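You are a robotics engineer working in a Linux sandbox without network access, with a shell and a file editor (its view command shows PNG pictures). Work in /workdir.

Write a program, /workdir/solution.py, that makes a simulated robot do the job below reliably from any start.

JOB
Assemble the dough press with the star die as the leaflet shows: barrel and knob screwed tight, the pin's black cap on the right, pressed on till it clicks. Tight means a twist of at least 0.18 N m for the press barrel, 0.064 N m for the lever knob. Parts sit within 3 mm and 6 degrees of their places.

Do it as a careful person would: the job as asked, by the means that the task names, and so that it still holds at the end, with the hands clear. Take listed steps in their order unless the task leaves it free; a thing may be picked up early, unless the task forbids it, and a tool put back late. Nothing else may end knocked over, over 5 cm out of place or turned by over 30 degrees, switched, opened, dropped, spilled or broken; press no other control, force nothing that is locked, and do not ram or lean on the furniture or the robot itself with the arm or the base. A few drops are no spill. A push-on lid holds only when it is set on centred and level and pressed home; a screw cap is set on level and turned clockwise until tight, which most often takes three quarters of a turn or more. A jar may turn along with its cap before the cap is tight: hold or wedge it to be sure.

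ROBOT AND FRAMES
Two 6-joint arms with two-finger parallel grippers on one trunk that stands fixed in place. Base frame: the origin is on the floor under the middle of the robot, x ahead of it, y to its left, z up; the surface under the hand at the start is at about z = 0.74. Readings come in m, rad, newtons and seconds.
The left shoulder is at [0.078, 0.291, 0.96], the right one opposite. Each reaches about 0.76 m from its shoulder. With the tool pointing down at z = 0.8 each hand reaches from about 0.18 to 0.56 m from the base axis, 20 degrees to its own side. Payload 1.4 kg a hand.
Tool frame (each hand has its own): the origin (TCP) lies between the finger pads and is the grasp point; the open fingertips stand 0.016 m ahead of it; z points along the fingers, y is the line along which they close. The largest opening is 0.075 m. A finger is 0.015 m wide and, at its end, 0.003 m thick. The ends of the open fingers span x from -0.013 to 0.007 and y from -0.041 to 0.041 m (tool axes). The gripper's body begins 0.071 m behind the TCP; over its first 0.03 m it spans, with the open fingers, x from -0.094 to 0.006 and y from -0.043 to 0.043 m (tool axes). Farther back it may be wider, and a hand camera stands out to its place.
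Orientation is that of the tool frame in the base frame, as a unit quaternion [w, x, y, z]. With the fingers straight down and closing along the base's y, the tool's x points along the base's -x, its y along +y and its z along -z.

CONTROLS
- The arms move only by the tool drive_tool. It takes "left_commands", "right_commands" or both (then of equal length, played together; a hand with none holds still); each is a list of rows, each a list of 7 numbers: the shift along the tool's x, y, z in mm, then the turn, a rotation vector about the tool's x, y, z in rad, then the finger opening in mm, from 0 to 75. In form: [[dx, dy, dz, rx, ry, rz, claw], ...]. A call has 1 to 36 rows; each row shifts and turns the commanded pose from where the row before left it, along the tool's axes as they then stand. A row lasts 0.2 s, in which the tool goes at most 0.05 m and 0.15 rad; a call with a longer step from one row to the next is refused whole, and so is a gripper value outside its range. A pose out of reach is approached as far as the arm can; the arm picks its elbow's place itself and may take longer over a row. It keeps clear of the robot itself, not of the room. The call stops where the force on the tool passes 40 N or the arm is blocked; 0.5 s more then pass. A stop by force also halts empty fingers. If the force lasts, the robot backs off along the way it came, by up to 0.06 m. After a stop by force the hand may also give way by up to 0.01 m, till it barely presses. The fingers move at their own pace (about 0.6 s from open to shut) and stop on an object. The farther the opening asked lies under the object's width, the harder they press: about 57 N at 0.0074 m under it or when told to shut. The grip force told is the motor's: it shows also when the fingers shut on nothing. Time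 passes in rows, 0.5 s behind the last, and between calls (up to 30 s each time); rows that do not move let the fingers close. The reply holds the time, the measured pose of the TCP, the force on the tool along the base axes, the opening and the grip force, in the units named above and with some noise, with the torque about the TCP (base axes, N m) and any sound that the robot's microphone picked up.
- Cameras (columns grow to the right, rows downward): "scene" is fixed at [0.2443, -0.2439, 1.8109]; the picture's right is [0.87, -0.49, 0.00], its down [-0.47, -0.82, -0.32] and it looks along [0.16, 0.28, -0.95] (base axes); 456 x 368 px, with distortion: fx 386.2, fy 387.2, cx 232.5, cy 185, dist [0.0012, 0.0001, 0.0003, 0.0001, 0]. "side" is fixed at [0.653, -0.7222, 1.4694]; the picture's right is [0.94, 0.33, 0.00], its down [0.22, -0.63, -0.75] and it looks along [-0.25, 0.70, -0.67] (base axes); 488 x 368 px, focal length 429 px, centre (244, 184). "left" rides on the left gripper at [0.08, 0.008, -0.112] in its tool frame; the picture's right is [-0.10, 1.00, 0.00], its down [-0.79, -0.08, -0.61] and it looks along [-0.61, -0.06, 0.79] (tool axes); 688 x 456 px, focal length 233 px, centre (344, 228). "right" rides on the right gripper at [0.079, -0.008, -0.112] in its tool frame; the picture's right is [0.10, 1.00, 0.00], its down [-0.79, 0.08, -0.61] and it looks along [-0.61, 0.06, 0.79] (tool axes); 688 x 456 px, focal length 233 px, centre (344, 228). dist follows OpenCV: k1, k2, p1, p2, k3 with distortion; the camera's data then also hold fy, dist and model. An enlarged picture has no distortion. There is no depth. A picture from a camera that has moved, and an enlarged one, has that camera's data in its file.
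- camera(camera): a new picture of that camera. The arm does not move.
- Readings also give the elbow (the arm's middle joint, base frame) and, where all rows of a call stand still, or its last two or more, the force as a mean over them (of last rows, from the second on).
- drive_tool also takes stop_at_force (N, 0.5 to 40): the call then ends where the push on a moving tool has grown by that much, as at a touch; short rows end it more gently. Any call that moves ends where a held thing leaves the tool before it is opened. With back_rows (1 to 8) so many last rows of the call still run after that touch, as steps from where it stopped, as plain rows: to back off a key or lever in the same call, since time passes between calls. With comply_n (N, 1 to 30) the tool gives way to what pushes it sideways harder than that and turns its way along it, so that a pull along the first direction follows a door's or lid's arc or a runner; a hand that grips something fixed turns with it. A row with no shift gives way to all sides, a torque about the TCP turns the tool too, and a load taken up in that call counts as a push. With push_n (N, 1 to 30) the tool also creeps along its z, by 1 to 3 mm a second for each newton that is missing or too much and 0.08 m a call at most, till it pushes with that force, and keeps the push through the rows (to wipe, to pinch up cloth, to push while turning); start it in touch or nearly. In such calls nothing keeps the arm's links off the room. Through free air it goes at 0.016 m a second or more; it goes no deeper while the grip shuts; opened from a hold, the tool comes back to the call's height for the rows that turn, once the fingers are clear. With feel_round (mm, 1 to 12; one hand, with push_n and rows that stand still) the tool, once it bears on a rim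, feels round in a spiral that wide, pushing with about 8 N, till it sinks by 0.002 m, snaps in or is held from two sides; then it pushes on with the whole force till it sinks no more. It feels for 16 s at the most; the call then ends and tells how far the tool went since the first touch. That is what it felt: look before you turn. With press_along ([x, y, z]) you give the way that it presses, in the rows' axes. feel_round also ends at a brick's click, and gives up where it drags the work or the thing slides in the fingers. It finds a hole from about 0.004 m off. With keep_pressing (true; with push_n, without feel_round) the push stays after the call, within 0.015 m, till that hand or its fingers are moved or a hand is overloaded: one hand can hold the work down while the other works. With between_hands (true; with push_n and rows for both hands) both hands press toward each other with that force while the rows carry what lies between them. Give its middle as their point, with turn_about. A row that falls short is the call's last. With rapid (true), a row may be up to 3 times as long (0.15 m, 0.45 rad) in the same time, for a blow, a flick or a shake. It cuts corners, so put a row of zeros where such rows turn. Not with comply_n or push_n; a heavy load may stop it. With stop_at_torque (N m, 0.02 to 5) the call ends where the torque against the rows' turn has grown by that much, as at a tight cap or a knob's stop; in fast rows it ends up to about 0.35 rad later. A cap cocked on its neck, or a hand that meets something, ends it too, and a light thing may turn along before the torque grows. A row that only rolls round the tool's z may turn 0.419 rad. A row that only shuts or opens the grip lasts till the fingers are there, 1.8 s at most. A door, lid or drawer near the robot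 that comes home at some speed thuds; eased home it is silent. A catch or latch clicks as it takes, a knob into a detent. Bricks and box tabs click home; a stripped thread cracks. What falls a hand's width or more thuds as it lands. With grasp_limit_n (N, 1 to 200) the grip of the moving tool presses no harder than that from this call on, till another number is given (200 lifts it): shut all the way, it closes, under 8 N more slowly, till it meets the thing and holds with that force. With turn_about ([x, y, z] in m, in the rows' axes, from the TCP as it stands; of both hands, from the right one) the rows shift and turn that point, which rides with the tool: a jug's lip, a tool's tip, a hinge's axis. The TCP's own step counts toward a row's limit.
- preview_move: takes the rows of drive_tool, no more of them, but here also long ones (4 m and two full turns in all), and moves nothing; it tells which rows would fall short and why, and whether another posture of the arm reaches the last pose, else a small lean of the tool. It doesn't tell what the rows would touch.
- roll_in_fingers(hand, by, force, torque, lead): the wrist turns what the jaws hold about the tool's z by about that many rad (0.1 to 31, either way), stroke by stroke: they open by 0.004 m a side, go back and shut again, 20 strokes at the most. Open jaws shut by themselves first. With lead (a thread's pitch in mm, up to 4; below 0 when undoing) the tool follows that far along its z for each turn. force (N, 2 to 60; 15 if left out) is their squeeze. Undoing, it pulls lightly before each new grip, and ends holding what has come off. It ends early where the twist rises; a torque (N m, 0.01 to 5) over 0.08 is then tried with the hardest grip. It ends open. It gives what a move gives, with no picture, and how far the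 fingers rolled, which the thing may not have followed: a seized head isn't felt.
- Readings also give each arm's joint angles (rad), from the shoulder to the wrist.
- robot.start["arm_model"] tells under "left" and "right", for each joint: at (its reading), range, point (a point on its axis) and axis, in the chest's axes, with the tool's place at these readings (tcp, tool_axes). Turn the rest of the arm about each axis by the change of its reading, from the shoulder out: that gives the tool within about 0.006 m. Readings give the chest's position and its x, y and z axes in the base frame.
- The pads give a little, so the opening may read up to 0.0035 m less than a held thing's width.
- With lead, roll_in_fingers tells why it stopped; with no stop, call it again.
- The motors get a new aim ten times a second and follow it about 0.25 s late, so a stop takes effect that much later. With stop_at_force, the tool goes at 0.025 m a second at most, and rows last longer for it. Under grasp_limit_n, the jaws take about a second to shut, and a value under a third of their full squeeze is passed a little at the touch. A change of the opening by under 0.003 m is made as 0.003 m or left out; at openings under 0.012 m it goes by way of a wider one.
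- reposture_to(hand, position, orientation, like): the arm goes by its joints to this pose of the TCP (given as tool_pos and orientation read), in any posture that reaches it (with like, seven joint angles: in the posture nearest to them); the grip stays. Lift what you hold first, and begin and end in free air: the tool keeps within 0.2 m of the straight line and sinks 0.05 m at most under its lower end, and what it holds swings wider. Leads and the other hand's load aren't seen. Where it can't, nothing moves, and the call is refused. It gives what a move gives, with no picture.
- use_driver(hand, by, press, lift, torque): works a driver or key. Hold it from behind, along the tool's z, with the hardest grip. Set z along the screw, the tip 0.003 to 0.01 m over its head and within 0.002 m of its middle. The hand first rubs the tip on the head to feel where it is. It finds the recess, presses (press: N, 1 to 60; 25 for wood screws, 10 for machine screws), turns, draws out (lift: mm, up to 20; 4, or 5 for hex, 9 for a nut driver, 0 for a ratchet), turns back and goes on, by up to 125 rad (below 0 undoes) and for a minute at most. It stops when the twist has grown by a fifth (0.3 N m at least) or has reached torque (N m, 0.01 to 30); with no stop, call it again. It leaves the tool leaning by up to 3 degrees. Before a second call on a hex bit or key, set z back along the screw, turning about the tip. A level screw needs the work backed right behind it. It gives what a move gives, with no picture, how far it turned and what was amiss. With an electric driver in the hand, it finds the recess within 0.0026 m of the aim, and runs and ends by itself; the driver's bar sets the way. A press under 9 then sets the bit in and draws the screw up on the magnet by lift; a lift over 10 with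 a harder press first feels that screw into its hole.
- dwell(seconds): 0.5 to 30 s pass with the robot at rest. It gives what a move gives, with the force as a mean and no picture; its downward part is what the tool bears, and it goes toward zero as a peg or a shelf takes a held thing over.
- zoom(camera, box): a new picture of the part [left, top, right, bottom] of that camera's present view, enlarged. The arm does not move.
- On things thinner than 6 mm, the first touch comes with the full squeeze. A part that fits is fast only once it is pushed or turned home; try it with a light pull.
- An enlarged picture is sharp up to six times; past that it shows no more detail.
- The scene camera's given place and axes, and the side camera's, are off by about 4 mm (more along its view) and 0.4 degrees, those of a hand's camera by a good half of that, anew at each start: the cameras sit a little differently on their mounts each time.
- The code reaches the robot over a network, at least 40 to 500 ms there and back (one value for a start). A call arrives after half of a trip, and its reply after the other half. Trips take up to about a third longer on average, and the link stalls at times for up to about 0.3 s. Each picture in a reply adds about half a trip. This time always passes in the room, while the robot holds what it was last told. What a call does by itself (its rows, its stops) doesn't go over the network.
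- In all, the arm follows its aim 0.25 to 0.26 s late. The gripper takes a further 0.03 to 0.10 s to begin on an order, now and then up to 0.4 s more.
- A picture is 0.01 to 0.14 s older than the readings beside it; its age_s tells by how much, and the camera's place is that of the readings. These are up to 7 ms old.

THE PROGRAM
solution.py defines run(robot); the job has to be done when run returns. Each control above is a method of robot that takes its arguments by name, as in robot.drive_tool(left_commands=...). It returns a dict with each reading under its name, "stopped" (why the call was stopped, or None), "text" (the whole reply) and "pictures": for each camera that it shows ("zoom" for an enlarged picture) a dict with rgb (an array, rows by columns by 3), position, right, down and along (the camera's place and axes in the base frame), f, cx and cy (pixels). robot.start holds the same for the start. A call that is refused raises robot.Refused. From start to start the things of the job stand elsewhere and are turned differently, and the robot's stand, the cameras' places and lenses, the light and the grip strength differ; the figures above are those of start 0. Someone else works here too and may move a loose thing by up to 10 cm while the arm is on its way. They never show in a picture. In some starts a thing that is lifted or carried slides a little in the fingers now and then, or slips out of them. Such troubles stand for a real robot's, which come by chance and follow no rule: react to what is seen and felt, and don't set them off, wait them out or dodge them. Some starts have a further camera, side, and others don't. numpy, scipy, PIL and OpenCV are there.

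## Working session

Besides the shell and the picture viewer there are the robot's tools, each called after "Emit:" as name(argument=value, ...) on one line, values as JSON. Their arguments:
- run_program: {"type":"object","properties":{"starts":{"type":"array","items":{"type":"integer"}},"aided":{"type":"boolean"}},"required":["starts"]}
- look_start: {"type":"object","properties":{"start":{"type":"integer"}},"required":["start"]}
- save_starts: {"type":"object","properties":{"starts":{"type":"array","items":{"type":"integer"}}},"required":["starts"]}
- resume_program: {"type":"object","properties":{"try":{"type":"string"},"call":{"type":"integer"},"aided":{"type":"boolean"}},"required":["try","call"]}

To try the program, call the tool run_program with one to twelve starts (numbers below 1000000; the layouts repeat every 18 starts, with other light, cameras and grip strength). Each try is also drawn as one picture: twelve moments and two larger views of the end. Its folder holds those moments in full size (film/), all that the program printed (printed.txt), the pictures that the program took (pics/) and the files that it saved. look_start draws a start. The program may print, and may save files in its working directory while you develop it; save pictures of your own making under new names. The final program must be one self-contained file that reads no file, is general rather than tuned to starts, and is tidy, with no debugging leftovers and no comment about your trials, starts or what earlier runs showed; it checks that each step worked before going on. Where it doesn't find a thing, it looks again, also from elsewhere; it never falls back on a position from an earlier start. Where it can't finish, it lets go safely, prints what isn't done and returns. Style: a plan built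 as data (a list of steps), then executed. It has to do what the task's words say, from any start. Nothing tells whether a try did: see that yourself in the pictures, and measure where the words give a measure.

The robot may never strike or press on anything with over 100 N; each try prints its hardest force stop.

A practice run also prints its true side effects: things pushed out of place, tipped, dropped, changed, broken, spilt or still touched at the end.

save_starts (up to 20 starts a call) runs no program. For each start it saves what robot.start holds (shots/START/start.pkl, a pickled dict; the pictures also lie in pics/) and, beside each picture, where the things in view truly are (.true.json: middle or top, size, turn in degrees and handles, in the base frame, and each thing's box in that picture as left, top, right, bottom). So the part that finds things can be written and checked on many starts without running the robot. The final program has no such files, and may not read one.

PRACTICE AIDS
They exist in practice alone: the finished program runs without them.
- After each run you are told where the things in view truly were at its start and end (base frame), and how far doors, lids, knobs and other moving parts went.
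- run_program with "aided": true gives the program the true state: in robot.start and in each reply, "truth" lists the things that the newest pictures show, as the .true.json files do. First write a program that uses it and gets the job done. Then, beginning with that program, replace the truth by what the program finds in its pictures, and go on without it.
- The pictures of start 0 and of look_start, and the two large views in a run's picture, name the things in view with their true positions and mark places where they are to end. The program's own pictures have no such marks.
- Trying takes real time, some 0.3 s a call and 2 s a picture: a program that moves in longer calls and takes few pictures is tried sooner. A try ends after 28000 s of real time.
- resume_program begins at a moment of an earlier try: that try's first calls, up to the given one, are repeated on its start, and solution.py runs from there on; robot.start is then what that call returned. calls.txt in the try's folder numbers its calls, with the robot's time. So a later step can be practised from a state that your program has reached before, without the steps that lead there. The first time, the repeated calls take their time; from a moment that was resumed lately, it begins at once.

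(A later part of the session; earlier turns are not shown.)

```bash
cd /workdir; cat tools/t32.py; cat src/i_grips.py
```

```text
from fv import *
import time
run='040_start42'; ims=[]
import re
for line in open(f'/workdir/runs/{run}/log.txt'):
    m=re.search(r'fit (\d+)_lever .*see_load',line)
    if m and 103<=int(m[1])<=123: print(re.sub(r' sd \[.*\]','',line.strip()))
for n in (103,104,105):
    d=load(run,n); v=d['view']
    tool=[o.at for o in d['others'] if len(o.shapes)==7][0]
    load_at=invert(tool)@d['guess']; t=time.time(); res=[]
    for ang in (-36,-24,-12,0,12,24,36):
        g=tool@turn(EY,ang*DEG)@load_at; g=shift(z=-4)@g
        f=Fit([v],Body(d['shapes'],g),freedom((5,1.5,5),(0.7,6,0.7),invert(invert(tool)@g)),d['others'])
        res.append(f); print(n,ang,f'{f.support:.2f} {f.cover:.2f} {f.count}',v6(step_between(d['guess'],f.at)))
    print(time.time()-t)
    f=max(res,key=lambda f:f.merit); ims.append(draw(v,[Body(d['shapes'],f.at)],d['others'],1))
sheet(ims,3)


# ---------------------------------------------------------------- how the parts are held

ROLLS = turns(EZ, np.arange(24) * -15 * DEG)
HOVER = 45.0
ACROSS = [sign * tilt for tilt in range(45, 136, 15) for sign in (1, -1)]


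def holds(width, point, depth, tilts, liked=25, headings=(0,), dislike=0.0):
    """Ways to hold a part: the middle of the pads, depth along the fingers, meets a point of it."""
    return [(shift(*point) @ down(heading * DEG, tilt * DEG) @ shift(2.5, 0, -depth), width,
             dislike + (0.15 if liked is None else 0.003 * abs(tilt - liked))) for tilt in tilts for heading in headings]


class Handling:
    """The ways to hold a part; those of makeshift only serve to shift it on the table."""

    def __init__(self, ways, makeshift=(), squeeze=30.0, lift=HOVER, spare=26.0, rolls=ROLLS):
        self.holds, self.widths, self.dislike = map(np.array, zip(*ways, *makeshift))
        self.proper = np.arange(len(self.holds)) < len(ways)
        self.squeeze, self.lift, self.rolls = squeeze, lift, rolls
        self.wide, self.slack = min(self.widths[0] + spare, OPEN), self.widths[0] + 12


HANDLING = {
    "dish": Handling(holds(54, (0, 0, 14), 6, range(0, 51, 10)) + holds(54, (0, 0, 15), 9, range(0, 51, 10), dislike=0.08), squeeze=25.0),
    "die": Handling(holds(43, (0, 0, 11.5), 12, range(0, 46, 5), liked=15)),
    "barrel": Handling(holds(49.5, (0, 0, 50), 4, range(-60, 141, 10))
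                       + holds(49.5, (0, 0, 46), 11, range(-60, 141, 10), dislike=0.05), spare=15.0),
    "piston": Handling(holds(24, (0, 0, 67.5), 8, range(0, 101, 10)), holds(35, (0, 0, 25), 9, ACROSS, liked=None), spare=30.0),
    "lever": Handling([way for y in (0, 20, -20) for way in
                       holds(16, (0, y, 11.5), 9, range(-20, 41, 10), headings=(90, -90), dislike=0.001 * abs(y))],
                      holds(8, STUD + 6 * EZ, 12, (15, 30), headings=range(0, 360, 30), dislike=0.25)
                      + holds(8, STUD + 11.5 * EZ, 12, (45, 50, 55, 60, 75, 90, 105), headings=(0, 180), dislike=0.1)
                      + [(shift(z=11) @ turn(EY, side * DEG) @ hold, width, dislike) for side in (90, -90) for hold, width, dislike in
                         holds(22, (0, 0, 1), 10, range(-15, 46, 15), headings=(90, -90))],
                      squeeze=45.0, rolls=ROLLS[:1]),
    "pin": Handling(holds(22, (0, 0, 63), 10, [*range(0, 56, 5), 65, 75, 85]),
                    holds(22, (0, 0, 62), 11, ACROSS, liked=None), squeeze=60.0, lift=60.0),
    "cap": Handling(holds(22, (0, 0, 11), 10, range(0, 46, 5)) + holds(22, (0, 0, 10), 12, range(60, 91, 10)),
                    holds(22, (0, 0, 9), 12, [*ACROSS, 150, -150], liked=None), squeeze=60.0),
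    "knob": Handling(holds(34, (0, 0, 18), 8, range(0, 61, 10), liked=15),
                     holds(34, (0, 0, 17), 9, range(70, 351, 10), liked=None), spare=20.0),
    "stand": Handling(holds(35.6, (0, 79.4, 158), 2, range(-45, 76, 15), liked=0, headings=(0, 180))
                      + holds(40.6, (0, 76, 176), 2, range(-45, 76, 15), liked=0, headings=(90, -90), dislike=0.1)
                      + holds(35.6, (0, 79.4, 125), 3, range(45, 91, 15), liked=45, headings=(0, 180), dislike=0.25),
                      squeeze=60.0, lift=55.0, rolls=ROLLS[:1]),
    "post": Handling([way for z in (105, 120, 135) for way in
                      holds(35.6, (0, 79.4, z), 3, range(20, 101, 10), liked=55, headings=(180,))],
                     squeeze=40.0, spare=22.0, rolls=ROLLS[:1]),
    "press": Handling([(shift(z=70) @ down(0, tilt * DEG) @ shift(-5.5, 0, -16), 0, 0.003 * tilt) for tilt in range(10, 51, 10)]),
    "nudge": Handling([(shift(0, -2.3, 10) @ down(90 * DEG, tilt * DEG) @ turn(EZ, roll * DEG) @ shift(z=-16), 0, 0.003 * abs(tilt - 40))
                       for tilt in range(25, 66, 10) for roll in (90, -90)], rolls=ROLLS[:1]),
}

# How the parts are let go on the table, the surest way first. Those that lean then drop into the nearest rest.
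PUT_DOWN_AS = {name: [UPRIGHT] for name in SEATS} | {
    "barrel": RESTS["barrel"], "piston": RESTS["piston"], "lever": [UPRIGHT, *TOPPLED["lever"]], "pin": RESTS["pin"][1:], "cap": [resting("cap", tilt) for tilt in (0, 90, 110)],
    "knob": [resting("knob", tilt) for tilt in (0, 15, 90, 42)]}
PROPPED = {"pin": [resting("pin", 60)]}


def comfort(*postures):
    """A mark for a set of postures: positive if all of them keep clear of the joints' ends."""
    room = np.min([joint_room(joints) for joints in postures], 0)
    bent = np.nan_to_num(np.abs(postures[0][..., 4:]) @ [0.06, 0.04])
    return np.where(room > 0.07, 0.5 + np.minimum(room, 0.35) - bent, 0.0)


def backed(tools, back, straddling=True):
    """Tool poses that stand back by a vector; fingers that straddle a thing do not shift along the line on which they close."""
    out, closing = tools.copy(), tools[..., :3, 1]
    out[..., :3, 3] += back - straddling * (closing * back).sum(-1, keepdims=True) * closing
    return out


def rate_stances(cell, arm, tools, back, gap, without=(), tries=24):
    """Marks for tool poses (holds by rolls) that are reached along a line from back; 0 where one cannot be."""
    flat = tools.reshape(-1, 4, 4)
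    postures = [arm.joints_for(backed(flat, back * share, gap > 0)) for share in (0, 0.4, 1)]
    marks = comfort(*postures) * (carry_balls(flat, HAND_BALLS) @ [0, 0, 1, -1] > TABLE_Z).all(1)
    rank = np.argsort(np.argsort(-marks.reshape(tools.shape[:2]), 1), 1).ravel()
    marks[rank >= tries] = 0
    for joints in postures:
        left = np.flatnonzero(marks > 0)
        if len(left):
            around, above = cell.clearance(arm, joints[left], gap, without=without, later=True)
            marks[left] = np.where((around > 2) & (above > 1), marks[left] - 0.012 * np.maximum(12 - around, 0) / 2, 0)
    return marks.reshape(tools.shape[:2])


LANDMARKS = np.array([(0, 79, z) for z in range(30, 191, 20)] + list(itertools.product((-31, 31), (-38, 12), [66]))
                     + list(itertools.product((-55, 55), (-107, 0, 107), [20])), float)


def sight_of_stand(cell, arm, tools):
    """A factor on the marks of tool poses, which is less than 1 where little of the stand is before the hand's camera."""
    local = carry(np.linalg.inv(tools.reshape(-1, 4, 4) @ arm.mount) @ cell.stand, LANDMARKS)
    seen = (np.abs(local[..., :2]) < arm.field * local[..., 2:]).all(2).sum(1)
    return np.minimum(0.65 + 0.07 * seen, 1).reshape(tools.shape[:-2])


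class Stances:
    """For a part at a pose, the best tool pose and its mark for each arm and hold.

    The tool must also be able to turn the part clockwise by sweep steps. After troubles, the marks vary by chance.
    """

    def __init__(self, cell, name, at, back, gap, without=(), tries=24, sweep=0, hand=None, watching=False):
        handling, self.at = HANDLING[name], at
        tools = at @ handling.rolls[None] @ handling.holds[:, None]
        marks = np.array([rate_stances(cell, arm, tools, back, gap, without, tries)
                          if hand in (None, arm.hand) and arm.part in (None, name) else np.zeros(tools.shape[:2])
                          for arm in cell.arms.values()])
        marks = np.min([np.roll(marks, -i, 2) for i in range(sweep + 1)], 0)
        marks *= 1 - 0.05 * min(cell.troubles, 4) * cell.random.random(marks.shape)
        if watching:
            marks *= [sight_of_stand(cell, arm, tools) for arm in cell.arms.values()]
        self.marks = np.where(marks.max(2) > 0, marks.max(2) - handling.dislike, 0)
        self.tools = tools[np.arange(len(tools)), marks.argmax(2)]


def pick_stances(cell, name):
    return Stances(cell, name, cell.loose[name], HANDLING[name].lift * EZ, HANDLING[name].wide)


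def stances_at_stand(cell, name, at, back, gap, **options):
    """The stances for a pose and a way back from it that are given in the stand's frame."""
    return Stances(cell, name, cell.stand @ at, cell.stand[:3, :3] @ back, gap, watching=True, **options)


def best_stance(cell, purpose, name, at, back, gap, **options):
    """The best arm for work at a pose in the stand's frame, and its tool pose relative to that one."""
    def plan():
        stances = stances_at_stand(cell, name, at, back, gap, **options)
        index = np.unravel_index(stances.marks.argmax(), stances.marks.shape)
        if stances.marks[index] <= 0:
            return None
        return list(cell.arms.values())[index[0]], invert(stances.at) @ stances.tools[index]

    return planned(purpose, plan)


def in_the_way(cell, name):
    """What a part that is put down has to keep clear of, the way of the dish into the stand included."""
    lane = Body([Block("white", (-45, 45), (-170, -100), (0, 60))], cell.stand)
    return cell.bodies([name]) + cell.clutter + cell.reserved + [cell.backdrop, ROOM] + [lane] * ("dish" not in cell.mounted)


def free_spots(cell, name, radius):
    """Places where a part can be put down for a new grip: one near each arm and one between them."""
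    grid = np.array(list(itertools.product(range(290, 561, 15), range(-330, 331, 15), [TABLE_Z + 12])), float)
    room = np.min([thing.gaps(points_as_balls(grid, radius + 25.0)) for thing in in_the_way(cell, name)], 0)
    room = np.minimum(room, on_grid(cell.inland, grid) - radius - 40)
    reach = np.array([np.hypot(grid[:, 0] - 60, grid[:, 1] - 300 * side) for side in SIDES.values()])
    strains = [np.abs(reach[0] - 350), np.abs(reach[1] - 350), reach.max(0) - 350]
    return [grid[np.argmax(np.minimum(room, 20) + 10 * np.minimum(room + 12, 0) - 0.25 * strain), :2] for strain in strains]


def resting_places(cell, name, rests):
    """The stances at poses in which a part can be put down, each with the marks for taking it up again there."""
    radius = {"lever": 60, "barrel": 35, "pin": 35, "piston": 30}.get(name, 22)
    things, places = in_the_way(cell, name), []
    for (x, y), rest in itertools.product(free_spots(cell, name, radius), rests):
        settled = nearest_rest(name, rest)
        for yaw in [0] if is_round(name, rest) else np.arange(0, 360, 30 if name in ("cap", "knob") else 20) * DEG:
            spot = on_table(x, y, yaw)
            if min(thing.gaps(Body(SHAPES[name], spot @ rest).balls()).min() for thing in things) > 10:
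                stances = [Stances(cell, name, spot @ at, HOVER * EZ, HANDLING[name].wide, [name], tries=2)
                           for at in ([rest] if np.allclose(rest, settled) else [rest, settled])]
                place = stances[0]
                place.settled, place.onward = spot @ settled, stances[-1].marks
                place.trust = 0.75 if name == "barrel" or rest is rests[0] else 0.6
                places.append(place)
    return places


class Haul:
    """One arm's way with a part: the hold, the tool poses at both ends, and where it rests if this is not yet its seat."""

    def __init__(self, cell, name, start, end, marks, rest=None):
        index = np.unravel_index(marks.argmax(), marks.shape)
        self.name, self.arm, self.hold, self.mark = name, list(cell.arms.values())[index[0]], index[1], marks.max()
        self.start, self.end, self.rest = start.tools[index] if start else None, end.tools[index], rest


def plan_haul(cell, name, seat=None, rests=None):
    """The next haul that brings a part to the stances at its seat, by way of up to two rests; with no seat, to any rest."""
    handling, holder = HANDLING[name], cell.holder(name)
    if holder:
        start, first = None, np.outer([arm is holder for arm in cell.arms.values()], np.arange(len(handling.holds)) == holder.hold)
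    elif name in cell.loose:
        start = pick_stances(cell, name)
        first = start.marks
    else:
        raise Trouble(f"the {name} is lost")
    hauls, onward = [], seat.marks * handling.proper if seat else np.ones(first.shape)
    if first.max() <= 0 or onward.max() <= 0:
        return None
    if seat:
        hauls.append(Haul(cell, name, start, seat, np.minimum(first, onward) * (0.1 if holder and is_askew(holder) else 1)))
        if hauls[0].mark > 0.4:
            return hauls[0]
    rests = resting_places(cell, name, rests or PUT_DOWN_AS[name])
    for _ in range(2 if seat else 1):
        through = [np.minimum(rest.marks, np.minimum(rest.onward, onward).max()) * rest.trust for rest in rests]
        hauls += [Haul(cell, name, start, rest, np.minimum(first, marks), rest) for rest, marks in zip(rests, through)]
        onward = np.max(through + [onward], 0)
    return max((haul for haul in hauls if haul.mark > 0), key=lambda haul: haul.mark, default=None)


def is_askew(arm):
    """Whether a held part has slid far from its hold."""
    hold = HANDLING[arm.part].holds[arm.hold]
    grip = invert(arm.load.at)
    if arm.part == "lever":
        return np.linalg.norm(step_between(hold, grip) * [1, 1, 1, 30, 30, 30]) > 10
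    return abs(grip[2, 3] - hold[2, 3]) > 7 or angle_between(grip[2, :3], hold[2, :3]) > 18 * DEG
```

```bash
cd /workdir; cat src/a_head.py src/b_kin.py src/d_parts.py src/j_handle.py
```

```text
"""Assembles the dough press. Lengths are in millimetres, angles in radians, poses are 4x4 matrices."""
import itertools
from contextlib import suppress

import cv2
import numpy as np
from scipy.ndimage import maximum_filter1d, median_filter, minimum_filter1d
from scipy.spatial import ConvexHull
from scipy.spatial.distance import cdist
from scipy.spatial.transform import Rotation

TABLE_Z = 740.0
EX, EY, EZ = np.eye(3)
DEG = np.pi / 180


class Trouble(Exception):
    """A step did not work."""


class NoWay(Trouble):
    """A planning function has found no way; it can be asked again when things stand otherwise."""

    def __init__(self, purpose, plan):
        super().__init__(f"no way to {purpose}")
        self.plan = plan


def planned(purpose, plan):
    result = plan()
    if result is None:
        raise NoWay(purpose, plan)
    return result


# ---------------------------------------------------------------- poses

def unit(v):
    v = np.asarray(v, float)
    return v / np.maximum(np.linalg.norm(v, axis=-1, keepdims=True), 1e-12)


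def pose(rotation=None, place=(0, 0, 0)):
    out = np.eye(4)
    if rotation is not None:
        out[:3, :3] = rotation
    out[:3, 3] = place
    return out


def shift(x=0.0, y=0.0, z=0.0):
    return pose(None, (x, y, z))


def turn(axis, angle=1.0):
    return pose(cv2.Rodrigues(np.asarray(axis, float) * angle)[0])


def turns(axis, angles):
    """A stack of turns about one unit axis."""
    angles, cross = np.asarray(angles, float)[..., None, None], np.zeros((4, 4))
    cross[:3, :3] = np.cross(np.eye(3), axis)
    return np.eye(4) + np.sin(angles) * cross + (1 - np.cos(angles)) * cross @ cross


def invert(a):
    return pose(a[:3, :3].T, -a[:3, :3].T @ a[:3, 3])


def carry(a, points):
    points = np.asarray(points, float)
    return points @ np.swapaxes(a[..., :3, :3], -1, -2) + (a[:, None, :3, 3] if a.ndim > 2 else a[:3, 3])


def rotvec(a):
    return Rotation.from_matrix(a[:3, :3]).as_rotvec()


def step_pose(v):
    """Pose of a shift v[:3] and a rotation vector v[3:]."""
    return pose(turn(v[3:6])[:3, :3], v[:3])


def step_between(a, b):
    d = invert(a) @ b
    return np.r_[d[:3, 3], rotvec(d)]


def blend(a, b, share):
    return a @ step_pose(step_between(a, b) * share)


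def yaw_of(a):
    return np.arctan2(a[1, 0], a[0, 0])


def wrap(angle):
    return (angle + np.pi) % (2 * np.pi) - np.pi


def angle_between(u, v):
    return np.arccos(np.clip(unit(u) @ unit(v), -1, 1))


def swing(u, v):
    """The least rotation that takes direction u to direction v."""
    return turn(unit(np.cross(u, v)), angle_between(u, v))


def on_table(x, y, yaw=0.0):
    return shift(x, y, TABLE_Z) @ turn(EZ, yaw)


def down(yaw=0.0, pitch=0.0, lean=0.0):
    """Tool pointing down with its body toward yaw; pitch swings the fingers that way, lean to the left of it."""
    return turn(EZ, yaw) @ turn(EX, lean) @ turn(EY, np.pi - pitch)


# ---------------------------------------------------------------- arm kinematics

SIDES = {"left": 1, "right": -1}
JOINT_LOW = np.array([-2.55, -1.536, -1.536, -1.536, -1.536, -2.059])
JOINT_HIGH = np.array([2.55, 2.059, 1.483, 1.536, 1.536, 2.059])
JOINT_AXES = np.array([EZ, EY, EY, EY, EZ, EX])
LINKS = np.array([[60, 0, 960], [20, 0, 0], [0, 0, 264], [245, 0, 60], [74, 0, 0], [0, 0, 0]], float)
WRIST_TO_TOOL = pose([[0, 0, 1], [0, 1, 0], [-1, 0, 0]], (166.3, 0, -44.0))


def joint_frames(hand, joints):
    """The frames behind each of the six joints, then the tool; joints may be a stack."""
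    frames, frame = [], shift(y=300 * SIDES[hand])
    for link, axis, angle in zip(LINKS, JOINT_AXES, np.transpose(joints)):
        frame = frame @ shift(*link) @ turns(axis, angle)
        frames.append(frame)
    return frames + [frame @ WRIST_TO_TOOL]


def tool_at(hand, joints):
    return joint_frames(hand, joints)[-1]


def joints_for(hand, tool):
    """Joint angles of the elbow-up posture for a tool pose or a stack of them; nan beyond the arm's length."""
    wrist = tool @ invert(WRIST_TO_TOOL)
    x, y, z = (wrist[..., :3, 3] - [60, 300 * SIDES[hand], 960]).T
    base = np.arctan2(y, x)
    r = turns(EZ, -base) @ wrist
    pitch, roll = np.arctan2(-r[..., 2, 0], r[..., 0, 0]), np.arctan2(-r[..., 1, 2], r[..., 1, 1])
    yaw = np.arcsin(np.clip(r[..., 1, 0], -1, 1))
    out, up = np.hypot(x, y) - 20 - 74 * np.cos(pitch), z + 74 * np.sin(pitch)
    upper, fore, span = 264.0, np.hypot(245, 60), np.hypot(out, up)
    with np.errstate(invalid="ignore"):
        shoulder = np.arctan2(out, up) - np.arccos((upper ** 2 + span ** 2 - fore ** 2) / (2 * upper * span))
        elbow = np.arccos((span ** 2 - upper ** 2 - fore ** 2) / (2 * upper * fore)) - np.arctan2(245, 60)
    return np.stack([base, shoulder, elbow, wrap(pitch - shoulder - elbow), yaw, roll], -1)


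def joint_room(joints):
    """How far the nearest joint is from its end; a nearly straight elbow or folded wrist counts as near its end."""
    rooms = np.minimum(joints - JOINT_LOW, JOINT_HIGH - joints).min(-1)
    rooms = np.minimum(rooms, np.minimum(0.5 * (joints[..., 2] + 1.1), 1.35 - np.abs(joints[..., 4])))
    return np.nan_to_num(rooms, nan=-1.0)


def jacobian(hand, joints, point):
    """Speed of a point that rides with the tool (m) and the tool's turning, for each joint's speed."""
    axes = [(frame[:3, :3] @ axis, frame[:3, 3]) for frame, axis in zip(joint_frames(hand, joints), JOINT_AXES)]
    return np.array([np.r_[np.cross(axis, point - origin) / 1000, axis] for axis, origin in axes]).T


# ---------------------------------------------------------------- the parts and the hand

# The stand's frame lies under the middle of its base, with y toward the post and x to the leaflet's right.
BASE_TOP, NECK_TOP, SLOT_FLOOR, POST_TOP = 19.6, 83.9, 168.5, 194.0
BASE_HALF = np.array([55, 107.5])
NECK_Y, POST_Y, POST_HALF, SLOT_HALF, SLOT_END = -7.8, (61.6, 97.2), 20.3, 8.45, 89.8
PIVOT, PIN_SHAFT = np.array([0, 77.8, 179.5]), 54.2
STUD = np.array([0, -69.8, 22.0])

# Each loose part has its frame under the middle of its foot, with z along its axis.
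SHAPES = {
    "stand": [Block("wood", (-55, 55), (-107.5, 107.5), (2.7, BASE_TOP), 2.0),
              Block("wood", (-20.1, 20.1), POST_Y, (BASE_TOP, SLOT_FLOOR), 1.2),
              Block("wood", (-POST_HALF, -SLOT_HALF), POST_Y, (SLOT_FLOOR, POST_TOP), 0.8),
              Block("wood", (SLOT_HALF, POST_HALF), POST_Y, (SLOT_FLOOR, POST_TOP), 0.8),
              Block("wood", (-SLOT_HALF, SLOT_HALF), (SLOT_END, POST_Y[1]), (SLOT_FLOOR, POST_TOP)),
              Block("white", (-30.9, 30.9), (-38.6, POST_Y[0]), (60, 71.9)),
              Turned("white", [(14.8, 71.9), (21.9, 71.9), (21.9, 83), (16.5, NECK_TOP), (14.8, 82.4)], shift(y=NECK_Y), (2, 4)),
              Block("white", (28.5, 35.5), (-39.5, 26.5), (BASE_TOP, 25.6), plain=True),
              Block("white", (-35.5, -28.5), (-39.5, 26.5), (BASE_TOP, 25.6), plain=True),
              Block("white", (-28.5, 28.5), (20.3, 26.5), (BASE_TOP, 25.6), plain=True)],
    "dish": [Turned("rust", [(0, 0), (26.8, 0), (27, 21.4), (24.9, 21.4), (24.9, 2.5), (0, 2.5)], rims=(1, 2, 3))],
    "die": [Turned("yellow", [(0, 0), (14.4, 0), (14.4, 6), (21.5, 6), (21.5, 14), (20.5, 15), (0, 15)], rims=(3, 4, 5))],
    "barrel": [Turned("blue", [(22.8, 0), (27, 0), (27, 22), (24.6, 25), (24.6, 69.7), (18, 69.7), (18, 20), (22.8, 20)],
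                      rims=(0, 1, 4, 5))],
    "piston": [Turned("white", [(0, 0), (16, 0), (17.4, 1.5), (17.4, 42), (12.1, 42), (12.1, 72), (9, 75), (0, 75)],
                      rims=(1, 2, 3, 5, 6))],
    "lever": [Block("green", (-7.95, 7.95), (-84, 84), (0, STUD[2]), 0.9),
              Turned("steel", [(0, 0), (3.9, 0), (3.9, 10.7), (0, 10.7)], shift(*STUD), (2,))],
    "pin": [Turned("steel", [(0, -0.3), (2.45, -0.3), (4, 1.2), (4, PIN_SHAFT), (0, PIN_SHAFT)], rims=(1, 2)),
            Turned("orange", [(0, PIN_SHAFT), (9.85, PIN_SHAFT), (10.85, PIN_SHAFT + 1), (10.85, 68.1), (8.9, 70), (0, 70)],
                   rims=(1, 2, 3, 4))],
    "cap": [Turned("black", [(0, 0), (9.8, 0), (10.8, 1), (10.8, 16.1), (9, 18.1), (0, 18.1)], rims=(1, 2, 3, 4))],
    "knob": [Turned("red", [(0, 0), (8.8, 0), (14.7, 5.4), (17.1, 12.3), (17.1, 21.3), (14.9, 28.2), (9.2, 33.3), (0, 33.3)],
                    smooth=True)],
    "block": [Block("wood", (-22, 22), (-22, 22), (0, 44.7), 1.0)],
}
SHAPES["noodle die"] = [Turned("purple", SHAPES["die"][0].profile, rims=(3, 4, 5))]


def resting(name, degrees):
    """The pose of a part that is tilted about its y and touches a level surface, with its middle over the origin."""
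    tilt = turn(EY, degrees * DEG)
    points = carry(tilt, np.concatenate([shape.section for shape in SHAPES[name]]))
    return shift(-carry(tilt, telltale(name).corners.mean(0))[0], 0, -points[:, 2].min()) @ tilt


def telltale(name):
    """The shape by whose paint a thing is sought."""
    return SHAPES[name][-1 if name == "pin" else 0]


# How the things rest when they are laid out, in the order in which they are sought, and how they may after a fall.
UPRIGHT, REVERSED, IN_BLOCK = np.eye(4), turn(EZ, np.pi), shift(z=5)
RESTS = {"stand": [UPRIGHT], "pin": [IN_BLOCK, resting("pin", 82.6)], "block": [UPRIGHT], "dish": [UPRIGHT], "die": [UPRIGHT],
         "barrel": [UPRIGHT, resting("barrel", 93)], "piston": [UPRIGHT, resting("piston", 90)], "lever": [UPRIGHT],
         "cap": [UPRIGHT], "knob": [UPRIGHT], "noodle die": [UPRIGHT]}
TOPPLED = {name: [resting(name, tilt) for tilt in tilts] for name, tilts in
           {"barrel": [180], "lever": [90, -90], "cap": [90, 180], "knob": [42, 71, 90, 109, 138, 180]}.items()}


def nearest_rest(name, at):
    return max(RESTS[name] + TOPPLED.get(name, []), key=lambda rest: rest[2, :3] @ at[2, :3])


def is_round(name, at):
    """Whether a thing at this pose looks the same from all sides."""
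    return isinstance(SHAPES[name][0], Turned) and abs(at[2, 2]) > 0.99


def showing(name, at):
    """A loose thing without the piece of it that is sunk in its block."""
    return Body(SHAPES[name][1:] if name == "pin" and at[2, 2] > 0.9 else SHAPES[name], at)


# Where each part ends, in the stand's frame.
SEATS = {
    "dish": shift(0, -7, BASE_TOP),
    "die": shift(0, NECK_Y, NECK_TOP - 6),
    "barrel": shift(0, NECK_Y, 74.2),
    "piston": shift(0, NECK_Y, NECK_TOP + 9),
    "lever": shift(0, SLOT_END - 84, SLOT_FLOOR),
    "pin": shift(*PIVOT) @ turn(EY, -90 * DEG) @ shift(z=POST_HALF - PIN_SHAFT),
    "cap": shift(*PIVOT) @ turn(EY, 90 * DEG) @ shift(z=POST_HALF),
    "knob": shift(0, SLOT_END - 84, SLOT_FLOOR) @ shift(*STUD),
}

# How far each part may be off its seat once it is in: shifts (mm) and turns (degrees) in its own frame.
PLAY = {"dish": ((2, 4, 0.3), (0.5, 0.5, 0)), "die": ((0.7, 0.7, 2), (2, 2, 0)), "barrel": ((0.7, 0.7, 2), (1.5, 1.5, 0)),
        "piston": ((0.7, 0.7, 4), (1, 1, 0)), "lever": ((0.5, 2.5, 0.4), (0.7, 0.5, 2)), "pin": ((0.5, 0.5, 3), (1, 1, 0)),
        "cap": ((0.5, 0.5, 3), (1, 1, 0)), "knob": ((0.6, 0.6, 2), (1, 1, 0))}

# Sections of a finger: z, its x from and to, and its thickness at these two edges.
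FINGER = np.array([(16, -6.5, 5.5, 3, 3), (-19, -40, 6, 6, 14), (-43, -86, 6, 10, 26), (-66, -92, 6, 14, 33)], float)
HAND_BALLS = np.array([(x, y, -80, 18) for x in (-82, -57, -32, -7) for y in (-34, -11, 11, 34)]
                      + [(-75, y, -95, 22) for y in (-14, 14)] + [(-44, 0, z, 38) for z in (-110, -140, -170)]
                      + [(x, 0, -122, 14) for x in (5, 25, 45, 65)] + [(88, 0, -123, 27)], float)


def finger_section(z):
    low, high, thin, thick = [np.interp(-z, -FINGER[:, 0], column) for column in FINGER[:, 1:].T]
    return np.array([(low, 0, z), (high, 0, z), (high, thick, z), (low, thin, z)])


def finger_skin():
    points = []
    for z in (16, 10, 4, -3, -11, -21, -33, -45, -56, -66):
        corners = finger_section(z)
        for a, b in zip(corners, np.roll(corners, -1, 0)):
            points += list(np.linspace(a, b, 1 + int(np.linalg.norm(b - a) / (11 - z / 8)), endpoint=False))
    return np.array(points)


FINGER_SKIN = finger_skin()


def hand_balls(gap):
    """Balls that cover the hand, in the tool frame, with its fingers this far apart."""
    skin = np.c_[FINGER_SKIN + [0, gap / 2, 0], np.clip(-FINGER_SKIN[:, 2] / 20, 0, 3)]
    return np.r_[skin, skin * [1, -1, 1, 1], HAND_BALLS]


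def hand_shapes(gap):
    """The hand as far as it hides things from its own camera."""
    pieces = [np.r_[finger_section(a), finger_section(b)] + [0, gap / 2, 0] for a, b in zip(FINGER[:, 0], FINGER[1:, 0])]
    return ([Convex("hand", piece * [1, sign, 1]) for sign in (-1, 1) for piece in pieces]
            + [Block("hand", (-96, 8), (-48, 48), (-101, -64), plain=True)])


def link_balls(frames):
    """Balls that cover the links, for a stack of joint frames."""
    local = [(1, [(0, 0, z, 48) for z in (130, 200, 264)]), (2, [(x, 0, 55, 50) for x in (50, 115, 180, 245)]),
             (3, [(40, 0, 40, 48), (74, 0, 65, 48), (74, 0, 0, 45)])]
    return np.concatenate([carry_balls(frames[i], np.array(balls, float)) for i, balls in local], -2)


# The robot's own plate and pole with the margin that it keeps from them, and the wall with its door on the left.
ROOM = Body([Block("hand", (-60, 167), (-410, 410), (820, 917)), Block("hand", (-55, 55), (-55, 55), (897, 1500)),
             Block("white", (-400, 1000), (468, 600), (0, 1800)), Block("white", (-400, 200), (395, 600), (995, 1050))],
            np.eye(4))


# ---------------------------------------------------------------- taking parts and putting them down

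def approach(cell, arm, tool):
    """Travels to a pose near the work, to which the hand will also withdraw."""
    cell.travel(arm, tool)
    arm.exit = tool[:3, 3]


def withdraw(cell, arm):
    """Gets a hand free of the work; the fingers open unless they carry a part."""
    if not arm.part and arm.claw != arm.opening:
        before = arm.gap
        cell.set_claw(arm, arm.opening)
        if before < arm.gap < arm.opening - 3:  # They are wedged in something, which they would take along.
            arm.opening = (before + arm.gap) / 2 + 1
            cell.set_claw(arm, arm.opening)
    place, arm.exit = arm.exit, None
    if place is not None:
        cell.move(arm, arm.line(pose(arm.tool[:3, :3], place), 12))


def let_go(cell, arm, opening):
    cell.relax(arm)
    arm.part, arm.load, arm.opening = None, None, opening
    withdraw(cell, arm)


def holds_width(arm, width):
    return abs(arm.gap - width + 1) < 4.5


def straddle(cell, arm, tool):
    """Leads the open fingers round a thing: first into its middle plane, then along that."""
    before = backed(tool, (arm.tool - tool)[:3, 3])
    if np.linalg.norm((before - tool)[:3, 3]) > 12 and np.linalg.norm((before - arm.tool)[:3, 3]) > 3:
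        cell.settle(arm, before, 3.0)
    cell.settle(arm, tool)


def close_on(cell, arm, name, relative, see, squeeze=None):
    """Leads the open fingers onto a thing and shuts them; see tells its pose, which is checked again at the last."""
    handling, at = HANDLING[name], see()
    for _ in range(3):
        straddle(cell, arm, at @ relative)
        at = see()
        if np.linalg.norm((at @ relative - arm.tool)[:3, 3]) < 3:
            break
    if np.linalg.norm((at @ relative - arm.tool)[:3, 3]) > 6:
        raise Trouble(f"the fingers do not get round the {name}")
    arm.opening = arm.claw
    cell.set_claw(arm, 0.0, grasp_limit_n=squeeze or handling.squeeze)
    if not holds_width(arm, handling.widths).any():
        raise Trouble(f"the fingers missed the {name}")
    return at


def take_on(arm, name, hold, at, relative):
    """Notes that the fingers, meant to be at a pose relative to a thing, have shut on it and drawn it to their middle."""
    held = invert(arm.tool) @ at
    arm.part, arm.hold, arm.load = name, hold, Body(SHAPES[name], shift(y=-(held @ relative)[1, 3]) @ held)


def check_load(cell, arm, may_be_hidden=False):
    if not holds_width(arm, HANDLING[arm.part].widths[arm.hold]) or not (cell.see_load(arm) or may_be_hidden):
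        raise Trouble(f"the {arm.part} is not seen in the fingers")


def pick(cell, haul):
    arm, name, handling = haul.arm, haul.name, HANDLING[haul.name]
    relative = invert(cell.loose[name]) @ haul.start
    arm.claw = arm.opening = handling.wide
    approach(cell, arm, backed(haul.start, handling.lift * EZ))
    take_on(arm, name, haul.hold, close_on(cell, arm, name, relative, lambda: cell.see_loose(arm, name)), relative)
    del cell.loose[name]
    arm.exit = None
    cell.move(arm, arm.line(shift(z=handling.lift) @ arm.tool, 5 if name == "pin" else 12))
    check_load(cell, arm)


def upright_on(at, target):
    """A round part's pose moved onto a target with the least turning."""
    return pose(swing(at[:3, 2], target[:3, 2])[:3, :3] @ at[:3, :3], target[:3, 3])


def tool_for(arm, target):
    """The tool pose that brings the held part to a pose."""
    if arm.part != "lever":
        target = upright_on(arm.tool @ arm.load.at, target)
    return target @ invert(arm.load.at)


def put_down(cell, haul):
    arm, name = haul.arm, haul.name
    approach(cell, arm, backed(haul.end, HOVER * EZ))
    cell.see_load(arm)
    tool = tool_for(arm, haul.rest.at)
    if np.linalg.norm(rotvec(invert(haul.end) @ tool)) > 20 * DEG:  # The part has turned farther than the hand has room to.
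        tool = shift(z=max(TABLE_Z - carry(haul.end, arm.load.corners())[:, 2].min(), 0)) @ haul.end
    cell.settle(arm, shift(z=4) @ tool, within=2)
    cell.glide(arm, shift(z=-1.5) @ tool, 2, free=False)
    cell.loose[name] = haul.rest.settled
    let_go(cell, arm, HANDLING[name].wide)
    with suppress(Trouble):  # One that has rolled off is sought again when it is needed.
        cell.see_loose(arm, name)


def find(cell, name):
    """Makes sure that a part's place is known, and notes what else has been moved."""
    if not cell.holder(name):
        Scan(cell).update()
    if not cell.knows(name) or not cell.knows("stand"):
        survey(cell, ["stand", name])
    if name in cell.unsure and name in TOPPLED and name in cell.loose:
        examine(cell, name)


def set_aside(cell, name):
    find(cell, name)
    haul = planned(f"put the {name} aside", lambda: plan_haul(cell, name) or plan_haul(cell, name, rests=PROPPED.get(name)))
    if not cell.holder(name):
        pick(cell, haul)
    put_down(cell, haul)


def empty_hands(cell):
    """Puts down what the hands hold, as far as there is a way to."""
    for arm in cell.arms.values():
        if arm.part:
            with suppress(NoWay):
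                set_aside(cell, arm.part)


def fetch(cell, name, seat, back, **options):
    """Brings a part to where it stands back from its seat (both in the stand's frame); returns the arm that has it."""
    def plan():
        return plan_haul(cell, name, stances_at_stand(cell, name, seat, back, HANDLING[name].slack, without=[name], **options))

    for _ in range(5):
        find(cell, name)
        haul = planned(f"take the {name}", plan)
        if not cell.holder(name):
            pick(cell, haul)
            if is_askew(haul.arm):
                continue
        if haul.rest is None:
            approach(cell, haul.arm, shift(*cell.stand[:3, :3] @ back) @ haul.end)
            return haul.arm
        put_down(cell, haul)
    raise Trouble(f"the {name} could not be fetched")


def align(cell, arm, seat):
    """Brings the held part to a pose in the stand's frame by sight; returns the stand's pose as this hand sees it."""
    for _ in range(4):
        stand = cell.see_stand(arm)
        check_load(cell, arm)
        goal = tool_for(arm, stand @ seat)
        if np.linalg.norm(carry(arm.tool - goal, arm.tip)) < 4:
            break
        cell.settle(arm, goal, 2.0, arm.tip)
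    return stand
```

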